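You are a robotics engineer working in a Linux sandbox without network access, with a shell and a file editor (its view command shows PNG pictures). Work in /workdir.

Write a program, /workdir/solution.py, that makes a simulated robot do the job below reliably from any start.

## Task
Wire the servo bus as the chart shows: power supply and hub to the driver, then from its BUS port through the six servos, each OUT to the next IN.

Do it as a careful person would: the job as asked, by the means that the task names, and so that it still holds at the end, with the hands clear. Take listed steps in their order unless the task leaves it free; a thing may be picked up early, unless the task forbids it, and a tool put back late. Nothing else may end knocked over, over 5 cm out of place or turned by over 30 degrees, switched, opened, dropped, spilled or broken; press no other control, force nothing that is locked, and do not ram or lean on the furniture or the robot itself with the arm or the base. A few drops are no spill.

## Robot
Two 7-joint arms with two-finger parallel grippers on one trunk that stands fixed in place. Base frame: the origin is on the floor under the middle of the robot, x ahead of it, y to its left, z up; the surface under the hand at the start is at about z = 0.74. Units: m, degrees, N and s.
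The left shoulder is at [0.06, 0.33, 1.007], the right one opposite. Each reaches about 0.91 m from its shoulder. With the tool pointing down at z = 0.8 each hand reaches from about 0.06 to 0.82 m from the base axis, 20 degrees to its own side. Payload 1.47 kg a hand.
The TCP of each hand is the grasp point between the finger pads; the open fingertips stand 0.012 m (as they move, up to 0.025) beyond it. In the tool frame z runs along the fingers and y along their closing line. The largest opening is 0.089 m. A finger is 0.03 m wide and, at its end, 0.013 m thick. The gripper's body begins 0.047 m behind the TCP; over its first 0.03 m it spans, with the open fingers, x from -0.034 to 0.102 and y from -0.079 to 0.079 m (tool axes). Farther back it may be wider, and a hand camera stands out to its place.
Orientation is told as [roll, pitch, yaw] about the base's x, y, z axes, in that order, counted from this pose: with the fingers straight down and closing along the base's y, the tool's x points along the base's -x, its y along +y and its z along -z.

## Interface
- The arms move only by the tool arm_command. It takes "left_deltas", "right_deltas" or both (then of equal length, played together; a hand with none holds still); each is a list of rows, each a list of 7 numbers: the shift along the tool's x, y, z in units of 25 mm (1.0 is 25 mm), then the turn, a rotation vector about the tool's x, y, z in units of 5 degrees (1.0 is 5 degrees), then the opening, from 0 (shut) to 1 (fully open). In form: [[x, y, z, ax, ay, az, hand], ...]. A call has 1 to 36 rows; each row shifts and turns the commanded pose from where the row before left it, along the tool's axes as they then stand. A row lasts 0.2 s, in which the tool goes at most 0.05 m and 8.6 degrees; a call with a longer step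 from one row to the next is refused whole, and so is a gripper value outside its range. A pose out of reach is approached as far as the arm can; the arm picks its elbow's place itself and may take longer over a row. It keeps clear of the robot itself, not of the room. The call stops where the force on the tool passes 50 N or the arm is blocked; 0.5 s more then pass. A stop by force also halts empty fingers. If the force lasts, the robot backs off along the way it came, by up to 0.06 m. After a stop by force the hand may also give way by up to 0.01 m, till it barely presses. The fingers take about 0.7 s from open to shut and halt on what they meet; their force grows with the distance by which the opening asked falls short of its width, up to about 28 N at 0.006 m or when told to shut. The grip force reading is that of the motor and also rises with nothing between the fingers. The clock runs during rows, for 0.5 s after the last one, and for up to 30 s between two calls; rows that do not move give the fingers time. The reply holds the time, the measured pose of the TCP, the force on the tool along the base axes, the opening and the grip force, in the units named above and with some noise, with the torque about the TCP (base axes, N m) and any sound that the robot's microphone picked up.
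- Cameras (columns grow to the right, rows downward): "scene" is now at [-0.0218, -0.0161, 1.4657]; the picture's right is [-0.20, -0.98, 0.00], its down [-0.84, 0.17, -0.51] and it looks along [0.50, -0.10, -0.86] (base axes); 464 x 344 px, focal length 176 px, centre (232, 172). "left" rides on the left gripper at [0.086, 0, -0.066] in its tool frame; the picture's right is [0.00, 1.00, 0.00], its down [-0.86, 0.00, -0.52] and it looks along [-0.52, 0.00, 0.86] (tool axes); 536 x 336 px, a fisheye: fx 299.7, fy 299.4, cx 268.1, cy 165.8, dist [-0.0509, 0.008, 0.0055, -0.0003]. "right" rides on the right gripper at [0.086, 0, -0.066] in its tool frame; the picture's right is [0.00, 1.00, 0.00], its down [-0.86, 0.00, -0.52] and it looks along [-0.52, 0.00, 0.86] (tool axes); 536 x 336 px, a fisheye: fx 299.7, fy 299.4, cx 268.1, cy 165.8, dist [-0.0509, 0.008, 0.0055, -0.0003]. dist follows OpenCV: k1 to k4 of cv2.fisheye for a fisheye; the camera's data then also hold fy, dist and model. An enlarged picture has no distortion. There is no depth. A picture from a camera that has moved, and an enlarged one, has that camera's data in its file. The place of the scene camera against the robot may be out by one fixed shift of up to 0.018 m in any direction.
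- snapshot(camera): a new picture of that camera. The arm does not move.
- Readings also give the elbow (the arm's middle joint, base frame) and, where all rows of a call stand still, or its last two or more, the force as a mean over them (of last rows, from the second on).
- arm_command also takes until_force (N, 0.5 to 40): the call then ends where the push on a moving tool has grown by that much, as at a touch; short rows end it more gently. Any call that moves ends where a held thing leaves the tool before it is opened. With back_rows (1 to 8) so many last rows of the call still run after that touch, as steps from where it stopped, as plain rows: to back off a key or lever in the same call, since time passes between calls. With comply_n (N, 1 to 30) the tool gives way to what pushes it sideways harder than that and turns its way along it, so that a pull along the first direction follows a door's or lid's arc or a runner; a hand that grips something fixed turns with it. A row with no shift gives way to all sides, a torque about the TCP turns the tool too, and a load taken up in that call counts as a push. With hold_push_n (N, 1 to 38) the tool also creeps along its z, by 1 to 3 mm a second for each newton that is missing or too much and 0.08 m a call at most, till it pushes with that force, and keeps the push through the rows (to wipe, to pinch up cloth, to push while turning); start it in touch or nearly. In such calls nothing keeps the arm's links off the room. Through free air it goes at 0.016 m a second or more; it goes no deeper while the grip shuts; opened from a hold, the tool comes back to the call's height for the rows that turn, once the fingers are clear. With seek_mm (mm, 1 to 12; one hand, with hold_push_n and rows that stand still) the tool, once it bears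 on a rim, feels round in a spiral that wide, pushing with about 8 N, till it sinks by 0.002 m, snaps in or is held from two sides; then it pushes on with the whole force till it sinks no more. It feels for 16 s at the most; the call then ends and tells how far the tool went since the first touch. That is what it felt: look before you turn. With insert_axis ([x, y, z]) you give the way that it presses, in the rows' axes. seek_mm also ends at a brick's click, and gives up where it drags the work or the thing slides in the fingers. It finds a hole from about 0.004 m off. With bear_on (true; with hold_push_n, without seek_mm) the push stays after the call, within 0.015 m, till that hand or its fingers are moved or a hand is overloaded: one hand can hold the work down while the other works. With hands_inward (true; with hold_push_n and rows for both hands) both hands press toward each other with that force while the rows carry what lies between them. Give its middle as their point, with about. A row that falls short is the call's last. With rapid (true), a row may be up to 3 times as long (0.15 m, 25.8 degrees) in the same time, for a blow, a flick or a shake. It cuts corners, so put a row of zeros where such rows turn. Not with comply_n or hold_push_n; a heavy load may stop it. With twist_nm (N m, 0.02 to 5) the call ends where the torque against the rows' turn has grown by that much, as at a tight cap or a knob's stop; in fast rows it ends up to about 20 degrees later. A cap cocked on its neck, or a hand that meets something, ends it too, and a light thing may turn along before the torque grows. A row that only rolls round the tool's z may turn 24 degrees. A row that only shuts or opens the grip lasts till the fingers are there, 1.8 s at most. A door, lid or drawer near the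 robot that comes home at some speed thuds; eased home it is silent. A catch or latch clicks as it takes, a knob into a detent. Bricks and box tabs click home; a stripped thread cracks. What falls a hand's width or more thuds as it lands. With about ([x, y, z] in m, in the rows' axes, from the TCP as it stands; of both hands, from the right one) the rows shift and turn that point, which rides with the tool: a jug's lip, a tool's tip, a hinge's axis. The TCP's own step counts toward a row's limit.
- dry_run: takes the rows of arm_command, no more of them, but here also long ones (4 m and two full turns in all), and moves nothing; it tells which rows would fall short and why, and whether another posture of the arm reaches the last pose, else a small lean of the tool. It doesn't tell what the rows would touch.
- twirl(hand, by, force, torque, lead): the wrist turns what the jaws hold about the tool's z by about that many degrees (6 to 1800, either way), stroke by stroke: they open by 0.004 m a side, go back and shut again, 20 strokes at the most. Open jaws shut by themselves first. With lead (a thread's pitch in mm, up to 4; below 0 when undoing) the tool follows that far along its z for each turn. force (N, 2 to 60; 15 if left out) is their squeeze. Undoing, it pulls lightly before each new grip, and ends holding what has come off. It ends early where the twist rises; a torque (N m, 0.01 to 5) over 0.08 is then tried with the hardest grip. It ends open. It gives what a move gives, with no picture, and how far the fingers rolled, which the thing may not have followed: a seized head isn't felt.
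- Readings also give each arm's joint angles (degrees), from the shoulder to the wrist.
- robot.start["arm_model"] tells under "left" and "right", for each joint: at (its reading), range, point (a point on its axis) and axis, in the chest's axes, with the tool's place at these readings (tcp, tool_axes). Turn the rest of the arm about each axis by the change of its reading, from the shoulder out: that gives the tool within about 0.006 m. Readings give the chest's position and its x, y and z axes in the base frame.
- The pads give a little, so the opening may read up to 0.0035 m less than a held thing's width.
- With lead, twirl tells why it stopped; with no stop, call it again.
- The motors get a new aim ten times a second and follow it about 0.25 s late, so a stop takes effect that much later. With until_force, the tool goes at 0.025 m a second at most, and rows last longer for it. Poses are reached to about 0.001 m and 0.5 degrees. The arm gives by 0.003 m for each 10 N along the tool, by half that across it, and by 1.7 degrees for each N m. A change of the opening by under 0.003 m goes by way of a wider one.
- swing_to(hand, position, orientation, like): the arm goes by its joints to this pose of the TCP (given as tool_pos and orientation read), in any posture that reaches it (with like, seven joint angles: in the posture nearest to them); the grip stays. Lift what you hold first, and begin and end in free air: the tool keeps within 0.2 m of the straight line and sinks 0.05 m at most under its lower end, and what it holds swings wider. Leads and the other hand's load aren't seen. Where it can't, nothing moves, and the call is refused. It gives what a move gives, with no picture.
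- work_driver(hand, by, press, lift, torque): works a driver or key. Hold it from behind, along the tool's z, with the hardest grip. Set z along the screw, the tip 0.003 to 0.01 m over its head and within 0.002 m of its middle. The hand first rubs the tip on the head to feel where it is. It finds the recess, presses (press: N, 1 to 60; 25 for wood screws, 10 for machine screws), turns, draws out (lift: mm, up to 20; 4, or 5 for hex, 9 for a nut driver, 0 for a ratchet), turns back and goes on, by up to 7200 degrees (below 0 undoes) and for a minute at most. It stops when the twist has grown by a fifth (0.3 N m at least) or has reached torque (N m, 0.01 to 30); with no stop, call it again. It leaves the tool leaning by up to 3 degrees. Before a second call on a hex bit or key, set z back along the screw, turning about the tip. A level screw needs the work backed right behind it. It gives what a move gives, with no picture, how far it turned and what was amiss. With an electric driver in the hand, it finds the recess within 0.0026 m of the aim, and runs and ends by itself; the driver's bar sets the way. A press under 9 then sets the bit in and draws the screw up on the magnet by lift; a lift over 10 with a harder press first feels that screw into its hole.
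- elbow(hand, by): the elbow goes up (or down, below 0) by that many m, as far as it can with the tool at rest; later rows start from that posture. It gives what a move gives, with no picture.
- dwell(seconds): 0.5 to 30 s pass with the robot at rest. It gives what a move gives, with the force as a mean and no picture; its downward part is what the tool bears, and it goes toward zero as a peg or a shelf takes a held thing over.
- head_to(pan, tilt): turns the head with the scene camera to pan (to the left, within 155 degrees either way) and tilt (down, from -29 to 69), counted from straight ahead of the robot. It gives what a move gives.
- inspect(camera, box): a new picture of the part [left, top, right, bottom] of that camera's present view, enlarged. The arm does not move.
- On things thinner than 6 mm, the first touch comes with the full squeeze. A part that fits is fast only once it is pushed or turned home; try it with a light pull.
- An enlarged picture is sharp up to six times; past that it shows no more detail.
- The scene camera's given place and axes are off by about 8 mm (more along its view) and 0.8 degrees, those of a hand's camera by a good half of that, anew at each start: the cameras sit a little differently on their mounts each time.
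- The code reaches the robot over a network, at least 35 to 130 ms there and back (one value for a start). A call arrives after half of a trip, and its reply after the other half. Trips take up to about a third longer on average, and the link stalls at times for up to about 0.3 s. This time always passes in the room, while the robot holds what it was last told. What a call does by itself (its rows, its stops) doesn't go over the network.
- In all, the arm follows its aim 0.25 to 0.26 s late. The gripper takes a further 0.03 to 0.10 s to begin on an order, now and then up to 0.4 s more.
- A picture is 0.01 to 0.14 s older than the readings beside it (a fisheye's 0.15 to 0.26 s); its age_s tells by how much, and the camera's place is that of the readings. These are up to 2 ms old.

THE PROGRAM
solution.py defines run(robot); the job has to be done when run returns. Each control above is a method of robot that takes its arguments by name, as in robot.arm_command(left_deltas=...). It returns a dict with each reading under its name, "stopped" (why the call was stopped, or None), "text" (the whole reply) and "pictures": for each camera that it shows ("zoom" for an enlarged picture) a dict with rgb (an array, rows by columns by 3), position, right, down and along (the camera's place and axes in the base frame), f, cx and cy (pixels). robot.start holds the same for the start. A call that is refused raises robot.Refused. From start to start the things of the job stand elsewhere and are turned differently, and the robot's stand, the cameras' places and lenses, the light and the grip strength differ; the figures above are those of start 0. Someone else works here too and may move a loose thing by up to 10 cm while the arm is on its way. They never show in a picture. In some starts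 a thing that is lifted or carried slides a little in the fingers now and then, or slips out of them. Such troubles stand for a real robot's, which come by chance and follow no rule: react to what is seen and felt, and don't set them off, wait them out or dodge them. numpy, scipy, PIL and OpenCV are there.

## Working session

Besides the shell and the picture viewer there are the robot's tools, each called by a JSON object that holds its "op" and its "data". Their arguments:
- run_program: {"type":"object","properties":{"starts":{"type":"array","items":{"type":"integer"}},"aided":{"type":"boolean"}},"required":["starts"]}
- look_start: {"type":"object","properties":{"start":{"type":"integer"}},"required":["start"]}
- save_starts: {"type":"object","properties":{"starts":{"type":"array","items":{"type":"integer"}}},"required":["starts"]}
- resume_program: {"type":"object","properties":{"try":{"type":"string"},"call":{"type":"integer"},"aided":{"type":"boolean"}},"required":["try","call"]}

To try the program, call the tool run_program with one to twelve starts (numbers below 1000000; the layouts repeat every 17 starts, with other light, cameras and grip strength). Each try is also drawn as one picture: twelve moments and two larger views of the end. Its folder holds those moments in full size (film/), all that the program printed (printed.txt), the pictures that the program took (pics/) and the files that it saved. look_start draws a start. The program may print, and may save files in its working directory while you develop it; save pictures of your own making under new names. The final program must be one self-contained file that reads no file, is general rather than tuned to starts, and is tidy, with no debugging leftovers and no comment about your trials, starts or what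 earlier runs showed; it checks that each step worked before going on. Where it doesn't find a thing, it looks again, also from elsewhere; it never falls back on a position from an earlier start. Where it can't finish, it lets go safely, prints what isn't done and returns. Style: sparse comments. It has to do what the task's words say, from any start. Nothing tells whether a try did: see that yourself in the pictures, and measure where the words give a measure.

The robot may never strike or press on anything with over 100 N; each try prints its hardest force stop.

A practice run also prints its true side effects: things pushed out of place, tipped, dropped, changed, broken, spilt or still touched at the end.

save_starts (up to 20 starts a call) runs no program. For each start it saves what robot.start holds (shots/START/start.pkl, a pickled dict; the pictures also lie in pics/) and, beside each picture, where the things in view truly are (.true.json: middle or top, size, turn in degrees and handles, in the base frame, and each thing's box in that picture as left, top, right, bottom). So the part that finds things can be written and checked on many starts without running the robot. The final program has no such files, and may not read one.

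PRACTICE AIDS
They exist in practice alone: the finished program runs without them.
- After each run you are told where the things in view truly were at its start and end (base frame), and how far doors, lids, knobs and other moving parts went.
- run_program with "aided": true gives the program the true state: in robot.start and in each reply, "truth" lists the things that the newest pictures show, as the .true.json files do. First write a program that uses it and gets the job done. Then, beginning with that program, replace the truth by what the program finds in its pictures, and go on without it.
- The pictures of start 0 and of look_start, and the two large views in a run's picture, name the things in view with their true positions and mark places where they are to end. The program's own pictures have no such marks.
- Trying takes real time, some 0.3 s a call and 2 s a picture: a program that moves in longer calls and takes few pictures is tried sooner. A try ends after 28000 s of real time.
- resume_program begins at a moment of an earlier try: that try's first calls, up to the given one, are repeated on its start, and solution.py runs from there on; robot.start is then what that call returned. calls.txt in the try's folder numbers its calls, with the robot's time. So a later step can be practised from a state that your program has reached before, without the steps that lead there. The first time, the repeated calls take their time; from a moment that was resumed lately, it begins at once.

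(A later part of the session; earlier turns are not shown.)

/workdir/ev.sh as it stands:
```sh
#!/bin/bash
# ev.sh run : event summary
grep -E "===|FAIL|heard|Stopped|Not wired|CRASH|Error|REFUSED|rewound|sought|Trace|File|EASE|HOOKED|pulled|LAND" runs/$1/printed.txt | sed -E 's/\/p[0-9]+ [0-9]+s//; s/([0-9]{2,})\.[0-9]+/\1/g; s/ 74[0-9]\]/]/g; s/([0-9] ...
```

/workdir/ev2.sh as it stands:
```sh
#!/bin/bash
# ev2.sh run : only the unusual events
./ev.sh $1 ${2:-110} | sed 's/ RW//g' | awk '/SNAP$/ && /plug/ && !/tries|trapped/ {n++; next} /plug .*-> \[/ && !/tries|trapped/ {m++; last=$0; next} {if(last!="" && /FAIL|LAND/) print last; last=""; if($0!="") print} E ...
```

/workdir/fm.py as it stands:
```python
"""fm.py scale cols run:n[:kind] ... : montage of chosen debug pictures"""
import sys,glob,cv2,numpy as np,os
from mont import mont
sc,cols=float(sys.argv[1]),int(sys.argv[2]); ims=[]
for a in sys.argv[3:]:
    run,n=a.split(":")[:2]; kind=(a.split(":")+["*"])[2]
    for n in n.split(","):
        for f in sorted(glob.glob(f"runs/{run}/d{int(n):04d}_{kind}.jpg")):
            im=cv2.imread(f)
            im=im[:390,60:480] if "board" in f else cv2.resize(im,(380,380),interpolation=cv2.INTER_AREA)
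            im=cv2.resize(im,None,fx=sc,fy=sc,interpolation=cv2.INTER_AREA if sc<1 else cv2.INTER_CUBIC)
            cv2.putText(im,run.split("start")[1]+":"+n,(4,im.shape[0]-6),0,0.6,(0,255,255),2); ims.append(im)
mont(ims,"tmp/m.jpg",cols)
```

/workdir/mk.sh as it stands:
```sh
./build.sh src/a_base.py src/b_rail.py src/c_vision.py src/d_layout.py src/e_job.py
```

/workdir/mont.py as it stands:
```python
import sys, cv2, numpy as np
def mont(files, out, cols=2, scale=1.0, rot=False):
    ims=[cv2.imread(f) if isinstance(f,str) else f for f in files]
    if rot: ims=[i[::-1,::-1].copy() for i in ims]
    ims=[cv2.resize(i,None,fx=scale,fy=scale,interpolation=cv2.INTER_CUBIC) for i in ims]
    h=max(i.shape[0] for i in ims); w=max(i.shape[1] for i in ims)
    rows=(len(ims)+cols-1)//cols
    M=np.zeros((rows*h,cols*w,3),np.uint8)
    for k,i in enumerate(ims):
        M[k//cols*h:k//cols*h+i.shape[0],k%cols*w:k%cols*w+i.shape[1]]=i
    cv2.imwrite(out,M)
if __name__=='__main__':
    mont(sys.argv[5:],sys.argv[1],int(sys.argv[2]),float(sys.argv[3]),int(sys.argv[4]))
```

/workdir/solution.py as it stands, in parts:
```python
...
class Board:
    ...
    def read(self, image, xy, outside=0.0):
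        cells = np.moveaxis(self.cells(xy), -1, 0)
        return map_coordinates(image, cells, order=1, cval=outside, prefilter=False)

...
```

{"op": "run_program", "data": {"starts": [25,36,30,41,43,44,45,46,47,50,54,55]}}

```text
start 25: the program ran to its end; ended at 8 s after 8 calls; force stops 0; side effects: none; picture: runs/018_start25/film.png
truly, at the start (base frame, m): power lead middle [0.323, 0.302, 0.743]; power plug middle [0.414, 0.309, 0.746], turned -101.0 degrees; power plug middle [0.404, 0.262, 0.746], turned -101.0 degrees; usb lead middle [0.367, 0.182, 0.743]; usb plug middle [0.451, 0.218, 0.746], turned -82.0 degrees; usb plug middle [0.457, 0.171, 0.746], turned -82.0 degrees; servo lead middle [0.332, 0.083, 0.743]; servo plug middle [0.382, 0.137, 0.746], turned -62.0 degrees; servo plug middle [0.405, 0.095, 0.746], turned -62.0 degrees; servo lead middle [0.393, 0.043, 0.743]; servo plug middle [0.459, 0.074, 0.746], turned -84.0 degrees; servo plug middle [0.464, 0.026, 0.746], turned -84.0 degrees; servo lead middle [0.292, -0.117, 0.743]; servo plug middle [0.348, -0.071, 0.746], turned -69.0 degrees; servo plug middle [0.365, -0.115, 0.746], turned -69.0 degrees; servo lead middle [0.334, -0.179, 0.743]
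truly, at the end (base frame, m): power lead middle [0.323, 0.302, 0.743]; power plug middle [0.414, 0.309, 0.746], turned -101.0 degrees; power plug middle [0.404, 0.262, 0.746], turned -101.0 degrees; usb lead middle [0.367, 0.182, 0.743]; usb plug middle [0.451, 0.218, 0.746], turned -82.0 degrees; usb plug middle [0.457, 0.171, 0.746], turned -82.0 degrees; servo lead middle [0.332, 0.083, 0.743]; servo plug middle [0.382, 0.137, 0.746], turned -62.0 degrees; servo plug middle [0.405, 0.095, 0.746], turned -62.0 degrees; servo lead middle [0.393, 0.043, 0.743]; servo plug middle [0.459, 0.074, 0.746], turned -84.0 degrees; servo plug middle [0.464, 0.026, 0.746], turned -84.0 degrees; servo lead middle [0.292, -0.117, 0.743]; servo plug middle [0.348, -0.071, 0.746], turned -69.0 degrees; servo plug middle [0.365, -0.115, 0.746], turned -69.0 degrees; servo lead middle [0.334, -0.179, 0.743]

start 36: the program ran to its end; ended at 8 s after 8 calls; force stops 0; side effects: none; picture: runs/018_start36/film.png
truly, at the start (base frame, m): power lead middle [0.308, 0.293, 0.743]; power plug middle [0.397, 0.313, 0.746], turned -93.0 degrees; power plug middle [0.395, 0.265, 0.746], turned -93.0 degrees; usb lead middle [0.33, 0.114, 0.743]; usb plug middle [0.389, 0.183, 0.746], turned -56.0 degrees; usb plug middle [0.416, 0.144, 0.746], turned -56.0 degrees; servo lead middle [0.422, 0.148, 0.743]; servo plug middle [0.487, 0.18, 0.746], turned -83.0 degrees; servo plug middle [0.494, 0.133, 0.746], turned -82.0 degrees; servo lead middle [0.352, -0.012, 0.743]; servo plug middle [0.422, 0.005, 0.746], turned -96.0 degrees; servo plug middle [0.417, -0.043, 0.746], turned -96.0 degrees; servo lead middle [0.382, -0.177, 0.743]; servo plug middle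 [0.432, -0.124, 0.746], turned -63.0 degrees; servo plug middle [0.454, -0.167, 0.746], turned -63.0 degrees; servo lead middle [0.31, -0.237, 0.743]
truly, at the end (base frame, m): power lead middle [0.308, 0.293, 0.743]; power plug middle [0.397, 0.313, 0.746], turned -93.0 degrees; power plug middle [0.395, 0.265, 0.746], turned -93.0 degrees; usb lead middle [0.33, 0.114, 0.743]; usb plug middle [0.389, 0.183, 0.746], turned -56.0 degrees; usb plug middle [0.416, 0.144, 0.746], turned -56.0 degrees; servo lead middle [0.422, 0.148, 0.743]; servo plug middle [0.487, 0.18, 0.746], turned -83.0 degrees; servo plug middle [0.494, 0.133, 0.746], turned -82.0 degrees; servo lead middle [0.352, -0.012, 0.743]; servo plug middle [0.422, 0.005, 0.746], turned -96.0 degrees; servo plug middle [0.417, -0.043, 0.746], turned -96.0 degrees; servo lead middle [0.382, -0.177, 0.743]; servo plug middle [0.432, -0.124, 0.746], turned -63.0 degrees; servo plug middle [0.454, -0.167, 0.746], turned -63.0 degrees; servo lead middle [0.31, -0.237, 0.743]

start 30: the program ran to its end; ended at 8 s after 8 calls; force stops 0; side effects: none; picture: runs/018_start30/film.png
truly, at the start (base frame, m): power lead middle [0.392, 0.359, 0.743]; power plug middle [0.482, 0.372, 0.746], turned -97.0 degrees; power plug middle [0.476, 0.324, 0.746], turned -97.0 degrees; usb lead middle [0.38, 0.238, 0.743]; usb plug middle [0.471, 0.231, 0.746], turned -110.0 degrees; usb plug middle [0.455, 0.186, 0.746], turned -109.0 degrees; servo lead middle [0.464, 0.088, 0.745]; servo plug middle [0.523, 0.128, 0.746], turned -72.0 degrees; servo plug middle [0.538, 0.082, 0.746], turned -72.0 degrees; servo lead middle [0.391, 0.074, 0.743]; servo plug middle [0.458, 0.103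, 0.746], turned -86.0 degrees; servo plug middle [0.461, 0.055, 0.746], turned -86.0 degrees; servo lead middle [0.429, -0.065, 0.743]; servo plug middle [0.501, -0.078, 0.746], turned -120.0 degrees; servo plug middle [0.477, -0.12, 0.746], turned -120.0 degrees; servo lead middle [0.448, -0.17, 0.743]
truly, at the end (base frame, m): power lead middle [0.392, 0.359, 0.743]; power plug middle [0.482, 0.372, 0.746], turned -97.0 degrees; power plug middle [0.476, 0.324, 0.746], turned -97.0 degrees; usb lead middle [0.38, 0.238, 0.743]; usb plug middle [0.471, 0.231, 0.746], turned -110.0 degrees; usb plug middle [0.455, 0.186, 0.746], turned -109.0 degrees; servo lead middle [0.464, 0.088, 0.745]; servo plug middle [0.523, 0.128, 0.746], turned -72.0 degrees; servo plug middle [0.538, 0.082, 0.746], turned -72.0 degrees; servo lead middle [0.391, 0.074, 0.743]; servo plug middle [0.458, 0.103, 0.746], turned -86.0 degrees; servo plug middle [0.461, 0.055, 0.746], turned -86.0 degrees; servo lead middle [0.429, -0.065, 0.743]; servo plug middle [0.501, -0.078, 0.746], turned -120.0 degrees; servo plug middle [0.477, -0.12, 0.746], turned -120.0 degrees; servo lead middle [0.448, -0.17, 0.743]

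start 41: the program ran to its end; ended at 8 s after 8 calls; force stops 0; side effects: none; picture: runs/018_start41/film.png
truly, at the start (base frame, m): power lead middle [0.449, 0.305, 0.743]; power plug middle [0.524, 0.355, 0.746], turned -71.0 degrees; power plug middle [0.54, 0.31, 0.746], turned -71.0 degrees; usb lead middle [0.348, 0.186, 0.742]; usb plug middle [0.436, 0.168, 0.746], turned -118.0 degrees; usb plug middle [0.417, 0.124, 0.746], turned -117.0 degrees; servo lead middle [0.432, 0.127, 0.743]; servo plug middle [0.496, 0.163, 0.746], turned -79.0 degrees; servo plug middle [0.504, 0.115, 0.746], turned -80.0 degrees; servo lead middle [0.348, -0.036, 0.743]; servo plug middle [0.415, -0.008, 0.746], turned -86.0 degrees; servo plug middle [0.418, -0.056, 0.746], turned -86.0 degrees; servo lead middle [0.455, -0.083, 0.743]; servo plug middle [0.53, -0.068, 0.746], turned -108.0 degrees; servo plug middle [0.515, -0.114, 0.746], turned -108.0 degrees; servo lead middle [0.306, -0.193, 0.743]
truly, at the end (base frame, m): power lead middle [0.449, 0.305, 0.743]; power plug middle [0.524, 0.355, 0.746], turned -71.0 degrees; power plug middle [0.54, 0.31, 0.746], turned -71.0 degrees; usb lead middle [0.348, 0.186, 0.742]; usb plug middle [0.436, 0.168, 0.746], turned -118.0 degrees; usb plug middle [0.417, 0.124, 0.746], turned -117.0 degrees; servo lead middle [0.432, 0.127, 0.743]; servo plug middle [0.496, 0.163, 0.746], turned -79.0 degrees; servo plug middle [0.504, 0.115, 0.746], turned -80.0 degrees; servo lead middle [0.348, -0.036, 0.743]; servo plug middle [0.415, -0.008, 0.746], turned -86.0 degrees; servo plug middle [0.418, -0.056, 0.746], turned -86.0 degrees; servo lead middle [0.455, -0.083, 0.743]; servo plug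 middle [0.53, -0.068, 0.746], turned -108.0 degrees; servo plug middle [0.515, -0.114, 0.746], turned -108.0 degrees; servo lead middle [0.306, -0.193, 0.743]

start 43: the program ran to its end; ended at 9 s after 8 calls; force stops 0; side effects: none; picture: runs/018_start43/film.png
truly, at the start (base frame, m): power lead middle [0.392, 0.307, 0.742]; power plug middle [0.464, 0.315, 0.746], turned -73.0 degrees; power plug middle [0.478, 0.269, 0.746], turned -73.0 degrees; usb lead middle [0.3, 0.285, 0.743]; usb plug middle [0.391, 0.288, 0.746], turned -104.0 degrees; usb plug middle [0.38, 0.242, 0.746], turned -104.0 degrees; servo lead middle [0.328, 0.169, 0.743]; servo plug middle [0.4, 0.175, 0.746], turned -104.0 degrees; servo plug middle [0.389, 0.129, 0.746], turned -104.0 degrees; servo lead middle [0.417, 0.099, 0.743]; servo plug middle [0.494, 0.1, 0.746], turned -125.0 degrees; servo plug middle [0.466, 0.061, 0.746], turned -125.0 degrees; servo lead middle [0.413, 0.02, 0.743]; servo plug middle [0.484, 0.005, 0.746], turned -121.0 degrees; servo plug middle [0.459, -0.036, 0.746], turned -121.0 degrees; servo lead middle [0.403, -0.155, 0.743]
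truly, at the end (base frame, m): power lead middle [0.392, 0.307, 0.742]; power plug middle [0.464, 0.315, 0.746], turned -73.0 degrees; power plug middle [0.478, 0.269, 0.746], turned -73.0 degrees; usb lead middle [0.3, 0.285, 0.743]; usb plug middle [0.391, 0.288, 0.746], turned -104.0 degrees; usb plug middle [0.38, 0.242, 0.746], turned -104.0 degrees; servo lead middle [0.328, 0.169, 0.743]; servo plug middle [0.4, 0.175, 0.746], turned -104.0 degrees; servo plug middle [0.389, 0.129, 0.746], turned -104.0 degrees; servo lead middle [0.417, 0.099, 0.743]; servo plug middle [0.494, 0.1, 0.746], turned -125.0 degrees; servo plug middle [0.466, 0.061, 0.746], turned -125.0 degrees; servo lead middle [0.413, 0.02, 0.743]; servo plug middle [0.484, 0.005, 0.746], turned -121.0 degrees; servo plug middle [0.459, -0.036, 0.746], turned -121.0 degrees; servo lead middle [0.403, -0.155, 0.743]

start 44: the program ran to its end; ended at 9 s after 8 calls; force stops 0; side effects: none; picture: runs/018_start44/film.png
truly, at the start (base frame, m): power lead middle [0.392, 0.299, 0.743]; power plug middle [0.481, 0.282, 0.746], turned -117.0 degrees; power plug middle [0.459, 0.239, 0.746], turned -117.0 degrees; usb lead middle [0.413, -0.002, 0.743]; usb plug middle [0.496, 0.031, 0.746], turned -85.0 degrees; usb plug middle [0.505, -0.016, 0.746], turned -85.0 degrees; servo lead middle [0.345, 0.029, 0.744]; servo plug middle [0.41, 0.06, 0.746], turned -84.0 degrees; servo plug middle [0.416, 0.012, 0.746], turned -83.0 degrees; servo lead middle [0.435, -0.123, 0.743]; servo plug middle [0.506, -0.105, 0.746], turned -94.0 degrees; servo plug middle [0.502, -0.153, 0.746], turned -94.0 degrees; servo lead middle [0.376, -0.104, 0.743]; servo plug middle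 [0.447, -0.117, 0.746], turned -120.0 degrees; servo plug middle [0.424, -0.16, 0.746], turned -120.0 degrees; servo lead middle [0.304, -0.228, 0.743]
truly, at the end (base frame, m): power lead middle [0.392, 0.299, 0.743]; power plug middle [0.481, 0.282, 0.746], turned -117.0 degrees; power plug middle [0.459, 0.239, 0.746], turned -117.0 degrees; usb lead middle [0.413, -0.002, 0.743]; usb plug middle [0.496, 0.031, 0.746], turned -85.0 degrees; usb plug middle [0.505, -0.016, 0.746], turned -85.0 degrees; servo lead middle [0.345, 0.029, 0.744]; servo plug middle [0.41, 0.06, 0.746], turned -84.0 degrees; servo plug middle [0.416, 0.012, 0.746], turned -83.0 degrees; servo lead middle [0.435, -0.123, 0.743]; servo plug middle [0.506, -0.105, 0.746], turned -94.0 degrees; servo plug middle [0.502, -0.153, 0.746], turned -94.0 degrees; servo lead middle [0.376, -0.104, 0.743]; servo plug middle [0.447, -0.117, 0.746], turned -120.0 degrees; servo plug middle [0.424, -0.16, 0.746], turned -120.0 degrees; servo lead middle [0.304, -0.228, 0.743]

start 45: the program ran to its end; ended at 9 s after 8 calls; force stops 0; side effects: none; picture: runs/018_start45/film.png
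truly, at the start (base frame, m): power lead middle [0.576, 0.337, 0.743]; power plug middle [0.665, 0.355, 0.746], turned -93.0 degrees; power plug middle [0.662, 0.308, 0.746], turned -93.0 degrees; usb lead middle [0.602, 0.227, 0.743]; usb plug middle [0.693, 0.232, 0.746], turned -103.0 degrees; usb plug middle [0.683, 0.185, 0.746], turned -103.0 degrees; servo lead middle [0.573, 0.107, 0.743]; servo plug middle [0.635, 0.146, 0.746], turned -77.0 degrees; servo plug middle [0.646, 0.099, 0.746], turned -77.0 degrees; servo lead middle [0.502, 0.01, 0.743]; servo plug middle [0.57, 0.039, 0.746], turned -86.0 degrees; servo plug middle [0.573, -0.009, 0.746], turned -86.0 degrees; servo lead middle [0.551, -0.088, 0.743]; servo plug middle [0.62, -0.063, 0.746], turned -89.0 degrees; servo plug middle [0.621, -0.111, 0.746], turned -89.0 degrees; servo lead middle [0.504, -0.211, 0.743]
truly, at the end (base frame, m): power lead middle [0.576, 0.337, 0.743]; power plug middle [0.665, 0.355, 0.746], turned -93.0 degrees; power plug middle [0.662, 0.308, 0.746], turned -93.0 degrees; usb lead middle [0.602, 0.227, 0.743]; usb plug middle [0.693, 0.232, 0.746], turned -103.0 degrees; usb plug middle [0.683, 0.185, 0.746], turned -103.0 degrees; servo lead middle [0.573, 0.107, 0.743]; servo plug middle [0.635, 0.146, 0.746], turned -77.0 degrees; servo plug middle [0.646, 0.099, 0.746], turned -77.0 degrees; servo lead middle [0.502, 0.01, 0.743]; servo plug middle [0.57, 0.039, 0.746], turned -86.0 degrees; servo plug middle [0.573, -0.009, 0.746], turned -86.0 degrees; servo lead middle [0.551, -0.088, 0.743]; servo plug middle [0.62, -0.063, 0.746], turned -89.0 degrees; servo plug middle [0.621, -0.111, 0.746], turned -89.0 degrees; servo lead middle [0.504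, -0.211, 0.743]

start 46: the program ran to its end; ended at 9 s after 8 calls; force stops 0; side effects: none; picture: runs/018_start46/film.png
truly, at the start (base frame, m): power lead middle [0.34, 0.183, 0.743]; power plug middle [0.429, 0.203, 0.746], turned -93.0 degrees; power plug middle [0.427, 0.155, 0.746], turned -93.0 degrees; usb lead middle [0.337, 0.072, 0.743]; usb plug middle [0.42, 0.108, 0.746], turned -83.0 degrees; usb plug middle [0.428, 0.059, 0.746], turned -83.0 degrees; servo lead middle [0.452, 0.069, 0.743]; servo plug middle [0.497, 0.126, 0.746], turned -57.0 degrees; servo plug middle [0.523, 0.086, 0.746], turned -57.0 degrees; servo lead middle [0.348, -0.034, 0.743]; servo plug middle [0.406, 0.009, 0.746], turned -72.0 degrees; servo plug middle [0.42, -0.036, 0.746], turned -72.0 degrees; servo lead middle [0.447, -0.125, 0.743]; servo plug middle [0.514, -0.097, 0.746], turned -86.0 degrees; servo plug middle [0.518, -0.145, 0.746], turned -86.0 degrees; servo lead middle [0.371, -0.268, 0.743]
truly, at the end (base frame, m): power lead middle [0.34, 0.183, 0.743]; power plug middle [0.429, 0.203, 0.746], turned -93.0 degrees; power plug middle [0.427, 0.155, 0.746], turned -93.0 degrees; usb lead middle [0.337, 0.072, 0.743]; usb plug middle [0.42, 0.108, 0.746], turned -83.0 degrees; usb plug middle [0.428, 0.059, 0.746], turned -83.0 degrees; servo lead middle [0.452, 0.069, 0.743]; servo plug middle [0.497, 0.126, 0.746], turned -57.0 degrees; servo plug middle [0.523, 0.086, 0.746], turned -57.0 degrees; servo lead middle [0.348, -0.034, 0.743]; servo plug middle [0.406, 0.009, 0.746], turned -72.0 degrees; servo plug middle [0.42, -0.036, 0.746], turned -72.0 degrees; servo lead middle [0.447, -0.125, 0.743];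 servo plug middle [0.514, -0.097, 0.746], turned -86.0 degrees; servo plug middle [0.518, -0.145, 0.746], turned -86.0 degrees; servo lead middle [0.371, -0.268, 0.743]

start 47: the program ran to its end; ended at 9 s after 8 calls; force stops 0; side effects: none; picture: runs/018_start47/film.png
truly, at the start (base frame, m): power lead middle [0.392, 0.359, 0.743]; power plug middle [0.482, 0.372, 0.746], turned -97.0 degrees; power plug middle [0.476, 0.324, 0.746], turned -97.0 degrees; usb lead middle [0.38, 0.238, 0.743]; usb plug middle [0.471, 0.231, 0.746], turned -110.0 degrees; usb plug middle [0.455, 0.186, 0.746], turned -109.0 degrees; servo lead middle [0.464, 0.088, 0.745]; servo plug middle [0.523, 0.128, 0.746], turned -72.0 degrees; servo plug middle [0.538, 0.082, 0.746], turned -72.0 degrees; servo lead middle [0.391, 0.074, 0.743]; servo plug middle [0.458, 0.103, 0.746], turned -86.0 degrees; servo plug middle [0.461, 0.055, 0.746], turned -86.0 degrees; servo lead middle [0.429, -0.065, 0.743]; servo plug middle [0.501, -0.078, 0.746], turned -120.0 degrees; servo plug middle [0.477, -0.12, 0.746], turned -120.0 degrees; servo lead middle [0.448, -0.17, 0.743]
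truly, at the end (base frame, m): power lead middle [0.392, 0.359, 0.743]; power plug middle [0.482, 0.372, 0.746], turned -97.0 degrees; power plug middle [0.476, 0.324, 0.746], turned -97.0 degrees; usb lead middle [0.38, 0.238, 0.743]; usb plug middle [0.471, 0.231, 0.746], turned -110.0 degrees; usb plug middle [0.455, 0.186, 0.746], turned -109.0 degrees; servo lead middle [0.464, 0.088, 0.745]; servo plug middle [0.523, 0.128, 0.746], turned -72.0 degrees; servo plug middle [0.538, 0.082, 0.746], turned -72.0 degrees; servo lead middle [0.391, 0.074, 0.743]; servo plug middle [0.458, 0.103, 0.746], turned -86.0 degrees; servo plug middle [0.461, 0.055, 0.746], turned -86.0 degrees; servo lead middle [0.429, -0.065, 0.743]; servo plug middle [0.501, -0.078, 0.746], turned -120.0 degrees; servo plug middle [0.477, -0.12, 0.746], turned -120.0 degrees; servo lead middle [0.448, -0.17, 0.743]

start 50: the program ran to its end; ended at 8 s after 8 calls; force stops 0; side effects: none; picture: runs/018_start50/film.png
truly, at the start (base frame, m): power lead middle [0.529, 0.306, 0.743]; power plug middle [0.612, 0.343, 0.746], turned -81.0 degrees; power plug middle [0.619, 0.295, 0.746], turned -81.0 degrees; usb lead middle [0.609, 0.257, 0.742]; usb plug middle [0.703, 0.256, 0.746], turned -114.0 degrees; usb plug middle [0.684, 0.213, 0.746], turned -114.0 degrees; servo lead middle [0.633, 0.154, 0.743]; servo plug middle [0.706, 0.147, 0.746], turned -114.0 degrees; servo plug middle [0.686, 0.103, 0.746], turned -114.0 degrees; servo lead middle [0.622, -0.017, 0.743]; servo plug middle [0.67, 0.035, 0.746], turned -59.0 degrees; servo plug middle [0.695, -0.006, 0.746], turned -59.0 degrees; servo lead middle [0.525, -0.048, 0.743]; servo plug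 middle [0.598, -0.053, 0.746], turned -113.0 degrees; servo plug middle [0.579, -0.097, 0.746], turned -113.0 degrees; servo lead middle [0.608, -0.143, 0.743]
truly, at the end (base frame, m): power lead middle [0.529, 0.306, 0.743]; power plug middle [0.612, 0.343, 0.746], turned -81.0 degrees; power plug middle [0.619, 0.295, 0.746], turned -81.0 degrees; usb lead middle [0.609, 0.257, 0.742]; usb plug middle [0.703, 0.256, 0.746], turned -114.0 degrees; usb plug middle [0.684, 0.213, 0.746], turned -114.0 degrees; servo lead middle [0.633, 0.154, 0.743]; servo plug middle [0.706, 0.147, 0.746], turned -114.0 degrees; servo plug middle [0.686, 0.103, 0.746], turned -114.0 degrees; servo lead middle [0.622, -0.017, 0.743]; servo plug middle [0.67, 0.035, 0.746], turned -59.0 degrees; servo plug middle [0.695, -0.006, 0.746], turned -59.0 degrees; servo lead middle [0.525, -0.048, 0.743]; servo plug middle [0.598, -0.053, 0.746], turned -113.0 degrees; servo plug middle [0.579, -0.097, 0.746], turned -113.0 degrees; servo lead middle [0.608, -0.143, 0.743]

start 54: the program ran to its end; ended at 8 s after 8 calls; force stops 0; side effects: none; picture: runs/018_start54/film.png
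truly, at the start (base frame, m): power lead middle [0.381, 0.249, 0.743]; power plug middle [0.467, 0.277, 0.746], turned -87.0 degrees; power plug middle [0.469, 0.229, 0.746], turned -87.0 degrees; usb lead middle [0.418, 0.124, 0.743]; usb plug middle [0.505, 0.152, 0.746], turned -88.0 degrees; usb plug middle [0.506, 0.104, 0.746], turned -87.0 degrees; servo lead middle [0.383, 0.083, 0.744]; servo plug middle [0.451, 0.112, 0.746], turned -87.0 degrees; servo plug middle [0.453, 0.062, 0.746], turned -85.0 degrees; servo lead middle [0.469, 0.029, 0.743]; servo plug middle [0.534, 0.06, 0.746], turned -83.0 degrees; servo plug middle [0.54, 0.013, 0.746], turned -83.0 degrees; servo lead middle [0.457, -0.16, 0.743]; servo plug middle [0.516, -0.117, 0.746], turned -73.0 degrees; servo plug middle [0.53, -0.163, 0.746], turned -73.0 degrees; servo lead middle [0.407, -0.289, 0.743]
truly, at the end (base frame, m): power lead middle [0.381, 0.249, 0.743]; power plug middle [0.467, 0.277, 0.746], turned -87.0 degrees; power plug middle [0.469, 0.229, 0.746], turned -87.0 degrees; usb lead middle [0.418, 0.124, 0.743]; usb plug middle [0.505, 0.152, 0.746], turned -88.0 degrees; usb plug middle [0.506, 0.104, 0.746], turned -87.0 degrees; servo lead middle [0.383, 0.083, 0.744]; servo plug middle [0.451, 0.112, 0.746], turned -87.0 degrees; servo plug middle [0.453, 0.062, 0.746], turned -85.0 degrees; servo lead middle [0.469, 0.029, 0.743]; servo plug middle [0.534, 0.06, 0.746], turned -83.0 degrees; servo plug middle [0.54, 0.013, 0.746], turned -83.0 degrees; servo lead middle [0.457, -0.16, 0.743]; servo plug middle [0.516, -0.117, 0.746], turned -73.0 degrees; servo plug middle [0.53, -0.163, 0.746], turned -73.0 degrees; servo lead middle [0.407, -0.289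, 0.743]

start 55: the program ran to its end; ended at 9 s after 8 calls; force stops 0; side effects: none; picture: runs/018_start55/film.png
truly, at the start (base frame, m): power lead middle [0.602, 0.381, 0.743]; power plug middle [0.671, 0.439, 0.746], turned -65.0 degrees; power plug middle [0.692, 0.396, 0.746], turned -65.0 degrees; usb lead middle [0.514, 0.296, 0.743]; usb plug middle [0.596, 0.337, 0.746], turned -79.0 degrees; usb plug middle [0.605, 0.29, 0.746], turned -79.0 degrees; servo lead middle [0.621, 0.275, 0.743]; servo plug middle [0.681, 0.322, 0.746], turned -98.0 degrees; servo plug middle [0.675, 0.274, 0.746], turned -98.0 degrees; servo lead middle [0.568, 0.119, 0.743]; servo plug middle [0.637, 0.142, 0.746], turned -91.0 degrees; servo plug middle [0.636, 0.093, 0.746], turned -91.0 degrees; servo lead middle [0.566, 0.049, 0.743]; servo plug middle [0.638, 0.058, 0.746], turned -102.0 degrees; servo plug middle [0.628, 0.011, 0.746], turned -102.0 degrees; servo lead middle [0.585, -0.058, 0.743]
truly, at the end (base frame, m): power lead middle [0.602, 0.381, 0.743]; power plug middle [0.671, 0.439, 0.746], turned -65.0 degrees; power plug middle [0.692, 0.396, 0.746], turned -65.0 degrees; usb lead middle [0.514, 0.296, 0.743]; usb plug middle [0.596, 0.337, 0.746], turned -79.0 degrees; usb plug middle [0.605, 0.29, 0.746], turned -79.0 degrees; servo lead middle [0.621, 0.275, 0.743]; servo plug middle [0.681, 0.322, 0.746], turned -98.0 degrees; servo plug middle [0.675, 0.274, 0.746], turned -98.0 degrees; servo lead middle [0.568, 0.119, 0.743]; servo plug middle [0.637, 0.142, 0.746], turned -91.0 degrees; servo plug middle [0.636, 0.093, 0.746], turned -91.0 degrees; servo lead middle [0.566, 0.049, 0.743]; servo plug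 middle [0.638, 0.058, 0.746], turned -102.0 degrees; servo plug middle [0.628, 0.011, 0.746], turned -102.0 degrees; servo lead middle [0.585, -0.058, 0.743]
```

```bash
cd /workdir && head -c 2500 runs/018_start25/printed.txt; ls runs | tail -14
```

```text
#1/p0 2s left at [0.3604 0.4016 1.099] [0 0.2 9.9] off [0.4 1.6 -0.9] F [0.28 -0.09 -0.13] open 0.0886 
#1/p0 2s right at [0.359 -0.4004 1.1] [0 0 -9.8] off [-1 -0.4 0.1] F [-0.42 -0.47 0.07] open 0.0886 
#2/p1 4s Traceback (most recent call last):
  File "solution.py", line 1646, in run
    job.find_rail()
    ~~~~~~~~~~~~~^^
  File "solution.py", line 1103, in find_rail
    if self.close_in(guess):
       ~~~~~~~~~~~~~^^^^^^^
  File "solution.py", line 1088, in close_in
    guess = find_driver(self.overview(guess[1], "left").picture)
                        ~~~~~~~~~~~~~^^^^^^^^^^^^^^^^^^
  File "solution.py", line 1162, in overview
    if self.ready(hand, [(p, R)]) and self.go(hand, p, R, settle=3):
       ~~~~~~~~~~^^^^^^^^^^^^^^^^
  File "solution.py", line 1060, in ready
    for wound in [None] * suited + ([-1, 1] if least < -50 else [1] if most > 40 else [1, -1]):
                 ~~~~~~~^~~~~~~~
TypeError: can't multiply sequence by non-int of type 'numpy.bool'

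Interrupted: can't multiply sequence by non-int of type 'numpy.bool'.
#3/p1 4s left at [0.3603 0.4004 1.1] [0 0.2 9.9] off [0.3 0.4 0.2] F [-0.09 -0.04 0.06] open 0.0886 
#4/p1 5s right at [0.3604 -0.4001 1.1] [0 0 -9.8] off [0.4 -0.1 0] F [-0.02 0.19 0.13] open 0.0886 
#5/p1 6s left at [0.3603 0.4004 1.1] [0 0.2 9.9] off [0.3 0.4 0.2] F [-0.08 -0.03 0.09] open 0.0886 
#5/p1 6s right at [0.3604 -0.4001 1.1] [0 0 -9.8] off [0.4 -0.1 0] F [0.09 0.03 -0.18] open 0.0886 
#6/p2 7s Traceback (most recent call last):
  File "solution.py", line 1646, in run
    job.find_rail()
    ~~~~~~~~~~~~~^^
  File "solution.py", line 1103, in find_rail
    if self.close_in(guess):
       ~~~~~~~~~~~~~^^^^^^^
  File "solution.py", line 1088, in close_in
    guess = find_driver(self.overview(guess[1], "left").picture)
                        ~~~~~~~~~~~~~^^^^^^^^^^^^^^^^^^
  File "solution.py", line 1162, in overview
    if self.ready(hand, [(p, R)]) and self.go(hand, p, R, settle=3):
       ~~~~~~~~~~^^^^^^^^^^^^^^^^
  File "solution.py", line 1060, in ready
    for wound in [None] * suited + ([-1, 1] if least < -50 else [1] if most > 40 else [1, -1]):
                 ~~~~~~~^~~~~~~~
TypeError: can't multiply sequence by non-int of type 'numpy.bool'

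Interrupted: can't multiply sequence by non-int of type 'numpy.bool'.
#7/p2 8s left at [0.3603 0.4004 1.1] [0 0.2 9.9] off [0.3 0.4 0.2] F [0.05 0.01 -0.23] open 0.0886 
#8/p2 9s right at [0.3605 -0.3997 1.1] [0 0 -10.3] off [0.5 0.3 0] F [0.06 0.45 0.36] open 0.016_start39
016_start40
018_start25
018_start30
018_start36
018_start41
018_start43
018_start44
018_start45
018_start46
018_start47
018_start50
018_start54
018_start55
```

```bash
cd /workdir && python3 - <<'E'
p="src/e_job.py"; s=open(p).read()
a='''        for wound in [None] * suited + ([-1, 1] if least < -50 else [1] if most > 40 else [1, -1]):
'''
b='''        postures = [-1, 1] if least < -50 else [1] if most > 40 else [1, -1]
        for wound in [None, *postures] if suited else postures:
'''
assert a in s; open(p,"w").write(s.replace(a,b))
E
cat src/{a_base,b_rail,c_vision,d_layout,e_job,dev,stress}.py > solution.py; python3 -c "import ast;ast.parse(open('solution.py').read())"; rm -rf runs/018_* tmp/src_017; ./lg.sh 016_start37 640 668 150 | grep -v pair; ls runs/016_start37/d06[4-6]*
```

```text
#642 right at [0.3846 0.0393 1.008] [0 16.1 0.1] off [0.5 -0.4 0.4] F [0.36 0.71 -0.24] o887
#643 === plug [343.7 126.9 746.3] -60 -> [369.7 -194.1 746.3] trapped False tries 0
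#644 right at [0.3586 -0.4007 1.099] [0.1 0.3 -9.9] off [-1.4 -0.7 -0.5] F [-0.19 -0.97 0.12] o887
#645 rewound right 1 [39 -42.5 -33.2 123.5 -21.7 93.6 -158.3]
#647 right at [0.3375 0.1312 0.8416] [-0.2 0 -59.9] off [-2.7 -1.7 1.3] F [0.28 0.5 -0.18] o257
#648 close [343.1 126.3 746.3] -60 0.9516 fit [0.3947 -0.3292 -0.8722] [0.8724 0.701 -0.7897] 0.9319 covered 0 beside 1.129
#649 right at [0.339 0.131 0.8336] [-0.1 0.1 -60.8] off [-1.1 -1 1.3] F [0.8 0.2 1.1] o223
#650 right at [0.3404 0.1326 0.7659] [-0.1 0.1 -60.7] off [0.3 0.6 -2.4] F [0.01 0.08 -0.05] o223
#651 right grip 0 -> 13.2 28.1 F [-0.25 0.02 -0.33]
#653 right at [0.363 -0.1945 0.7831] [-0.2 2.1 -0.2] off [-0 -0.4 -1.8] F [0.2 0 0.2] o13
#654 right at [0.3624 -0.1942 0.7664] [-0.3 2.2 -0.2] off [-0.6 -0.1 -0.5] F [-0.3 0.14 1.13] o13
#655 right grip 17 -> 17.3 0.7 F [-0.11 -0.11 1.04]
#656 right at [0.3619 -0.1949 0.8485] [-0.2 2.1 -0.2] off [-0.9 -0.7 -1.8] F [-0.08 -0.02 -0.22] o173
#658 heard: thud
#658 right at [0.4237 -0.4786 1.007] [-0.2 16.3 -0.2] off [-0.4 1.7 -0.8] F [0.05 -0.34 0.15] o888
#661 right at [0.3851 -0.4187 1.008] [-0.1 16.2 0.2] off [1 1.6 0.6] F [-0.02 0.56 -0.07] o888
#664 right at [0.385 -0.6007 1.008] [0 16.1 0.1] off [0.9 -0.4 -0.1] F [-0.04 -0.26 0.13] o888
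#667 right at [0.3833 -0.1981 1.006] [0 16.1 0.1] off [-0.8 2.2 -2] F [-0.01 0.3 0.18] o888
#668 === plug [340.7 -33.15 746.3] -8 -> [369.7 -434.1 746.3] trapped False tries 0

runs/016_start37/d0640_board.jpg
runs/016_start37/d0643_board.jpg
runs/016_start37/d0648_fit.jpg
runs/016_start37/d0659_board.jpg
runs/016_start37/d0662_board.jpg
runs/016_start37/d0665_board.jpg
runs/016_start37/d0668_board.jpg
```

{"op": "run_program", "data": {"starts": [25,36]}}

```text
start 25: the program ran to its end; ended at 1236 s after 650 calls; force stops 0; side effects: none; picture: runs/019_start25/film.png
truly, at the start (base frame, m): power lead middle [0.323, 0.302, 0.743]; power plug middle [0.414, 0.309, 0.746], turned -101.0 degrees; power plug middle [0.404, 0.262, 0.746], turned -101.0 degrees; usb lead middle [0.367, 0.182, 0.743]; usb plug middle [0.451, 0.218, 0.746], turned -82.0 degrees; usb plug middle [0.457, 0.171, 0.746], turned -82.0 degrees; servo lead middle [0.332, 0.083, 0.743]; servo plug middle [0.382, 0.137, 0.746], turned -62.0 degrees; servo plug middle [0.405, 0.095, 0.746], turned -62.0 degrees; servo lead middle [0.393, 0.043, 0.743]; servo plug middle [0.459, 0.074, 0.746], turned -84.0 degrees; servo plug middle [0.464, 0.026, 0.746], turned -84.0 degrees; servo lead middle [0.292, -0.117, 0.743]; servo plug middle [0.348, -0.071, 0.746], turned -69.0 degrees; servo plug middle [0.365, -0.115, 0.746], turned -69.0 degrees; servo lead middle [0.334, -0.179, 0.743]
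truly, at the end (base frame, m): power lead middle [0.434, 0.247, 0.757]; power plug middle [0.514, 0.32, 0.774], turned -90.0 degrees; power plug middle [0.514, 0.175, 0.774], turned -90.0 degrees; usb lead middle [0.43, 0.188, 0.758]; usb plug middle [0.514, 0.24, 0.774], turned -90.0 degrees; usb plug middle [0.514, 0.135, 0.774], turned -90.0 degrees; servo lead middle [0.445, -0.03, 0.767]; servo plug middle [0.513, 0.001, 0.774], turned -90.0 degrees; servo plug middle [0.512, -0.059, 0.774], turned -90.0 degrees; servo lead middle [0.445, 0.063, 0.768]; servo plug middle [0.512, 0.095, 0.774], turned -90.0 degrees; servo plug middle [0.512, 0.029, 0.774], turned -90.0 degrees; servo lead middle [0.444, -0.117, 0.769]; servo plug middle [0.512, -0.087, 0.775], turned -90.0 degrees; servo plug middle [0.512, -0.147, 0.774], turned -91.0 degrees; servo lead middle [0.444, -0.205, 0.768]

start 36: the program ran to its end; ended at 1677 s after 792 calls; force stops 0; side effects: none; picture: runs/019_start36/film.png
truly, at the start (base frame, m): power lead middle [0.308, 0.293, 0.743]; power plug middle [0.397, 0.313, 0.746], turned -93.0 degrees; power plug middle [0.395, 0.265, 0.746], turned -93.0 degrees; usb lead middle [0.33, 0.114, 0.743]; usb plug middle [0.389, 0.183, 0.746], turned -56.0 degrees; usb plug middle [0.416, 0.144, 0.746], turned -56.0 degrees; servo lead middle [0.422, 0.148, 0.743]; servo plug middle [0.487, 0.18, 0.746], turned -83.0 degrees; servo plug middle [0.494, 0.133, 0.746], turned -82.0 degrees; servo lead middle [0.352, -0.012, 0.743]; servo plug middle [0.422, 0.005, 0.746], turned -96.0 degrees; servo plug middle [0.417, -0.043, 0.746], turned -96.0 degrees; servo lead middle [0.382, -0.177, 0.743]; servo plug middle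 [0.432, -0.124, 0.746], turned -63.0 degrees; servo plug middle [0.454, -0.167, 0.746], turned -63.0 degrees; servo lead middle [0.31, -0.237, 0.743]
truly, at the end (base frame, m): power lead middle [0.434, 0.197, 0.758]; power plug middle [0.514, 0.27, 0.774], turned -90.0 degrees; power plug middle [0.513, 0.125, 0.775], turned -90.0 degrees; usb lead middle [0.429, 0.138, 0.759]; usb plug middle [0.514, 0.19, 0.774], turned -90.0 degrees; usb plug middle [0.514, 0.085, 0.774], turned -90.0 degrees; servo lead middle [0.447, 0.007, 0.761]; servo plug middle [0.512, 0.045, 0.774], turned -90.0 degrees; servo plug middle [0.512, -0.021, 0.774], turned -90.0 degrees; servo lead middle [0.444, -0.432, 0.768]; servo plug middle [0.512, -0.401, 0.774], turned -90.0 degrees; servo plug middle [0.512, -0.461, 0.774], turned -90.0 degrees; servo lead middle [0.445, -0.078, 0.764]; servo plug middle [0.512, -0.049, 0.774], turned -90.0 degrees; servo plug middle [0.511, -0.109, 0.772], turned -89.0 degrees; servo lead middle [0.444, -0.167, 0.769]
```

```bash
cd /workdir && grep -h -E "guess|Interr|Not wired" runs/019_*/printed.txt; for r in 019_start25 019_start36; do ./ev2.sh $r 100; done; python3 fm.py 1 3 016_start37:643,659,668:board
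```

```text
#5/p2 8s guess [578.6 150 774.2] -> [522.2 139.1 774.2]
#8/p3 11s guess [522.2 139.1 774.2] -> [519.8 138.7 774.2]
#5/p2 8s guess [533.8 79.23 774.2] -> [525 88.18 774.2]
#62 INJECT drop 0.9
#83 plug [412 308] -12 -> supply OUT
#90 INJECT drop 0.2
#93 FAIL insert
#256 plug [351 -45] -110 -> servo 2 IN
#265 INJECT drop 1
#268 FAIL insert
#273 plug [507 -37] 2 -> servo 2 IN trapped True
#276 tow [507 -37] 2 at [475 -38] 2 by [-67 2]
#304 plug [351 -78] 14 -> servo 2 OUT
#311 INJECT drop 0.2
#314 FAIL insert
#338 plug [446 -168] -52 -> servo 3 IN
#346 INJECT drop 0.7
#349 FAIL insert
#410 INJECT pull driver BUS
#417 heard: pop
#463 plug [494 -316] -12 -> servo 5 IN
#471 INJECT drop 0.4
#474 FAIL insert
#479 plug [504 -295] 6 -> servo 5 IN trapped True
#480 tow [504 -295] 6 at [472 -298] 6 by [-64 -4]
#489 plug [439 -318] -30 -> servo 5 IN
#496 INJECT drop 0.7
#499 FAIL insert
#504 plug [484 -302] 14 -> servo 5 IN trapped True
#505 tow [484 -302] 14 at [460 -308] 14 by [-44 -9]
#535 plug [505 57] -8 -> driver BUS trapped True
#536 tow [505 57] -8 at [473 62] -8 by [-65 10]
#566 plug [400 -426] 34 -> servo 6 IN
#576 FAIL insert
plain snaps 17 plain moves 4
#119 INJECT drop 0.0
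#278 plug [458 -39] -32 -> [367 -43] trapped True
#279 tow [458 -39] -32 at [364 15] 17 by [-55 -16]
#307 plug [412 -98] 16 -> [343 -145] trapped True
#308 tow [412 -98] 16 at [337 -115] 9.9 by [-81 -23]
#332 sought [7.4 0.2 -1.1] stopped in row 3 (right hand): it sank and bears again, or is held from t
#338 plug [428 -77] 2 -> [319 -120] trapped True
#341 tow [428 -77] 2 at [303 -82] 77 by [-13 -67]
#352 plug [400 -101] 18 -> [403 -149] trapped True
#355 tow [400 -101] 18 at [284 -127] 68 by [-21 -48]
#366 plug [350 -114] 22 -> servo 2 OUT
#371 LAND 0.0
#379 INJECT drop 0.5
#382 FAIL insert
#387 plug [420 -110] 8 -> [415 -149] trapped True
#388 tow [420 -110] 8 at [369 -116] 5 by [-53 -39]
#410 sought [8.8 0.2 -1.3] stopped in row 3 (left hand): it sank and bears again, or is held from tw
#469 INJECT pull servo 1 OUT
#475 heard: pop
#543 plug [506 -58] 0 -> servo 1 OUT trapped True
#544 tow [506 -58] 0 at [470 -58] 0 by [-67 -3]
#570 plug [411 -4.2] -4 -> [355 -24] trapped True
#571 tow [411 -4.2] -4 at [363 -1.3] -7.3 by [-56 16]
#616 plug [256 -316] 66 -> servo 5 OUT
#713 tow [256 -316] 66 at [240 -461] -24 by [75 -37]
plain snaps 17 plain moves 10
```

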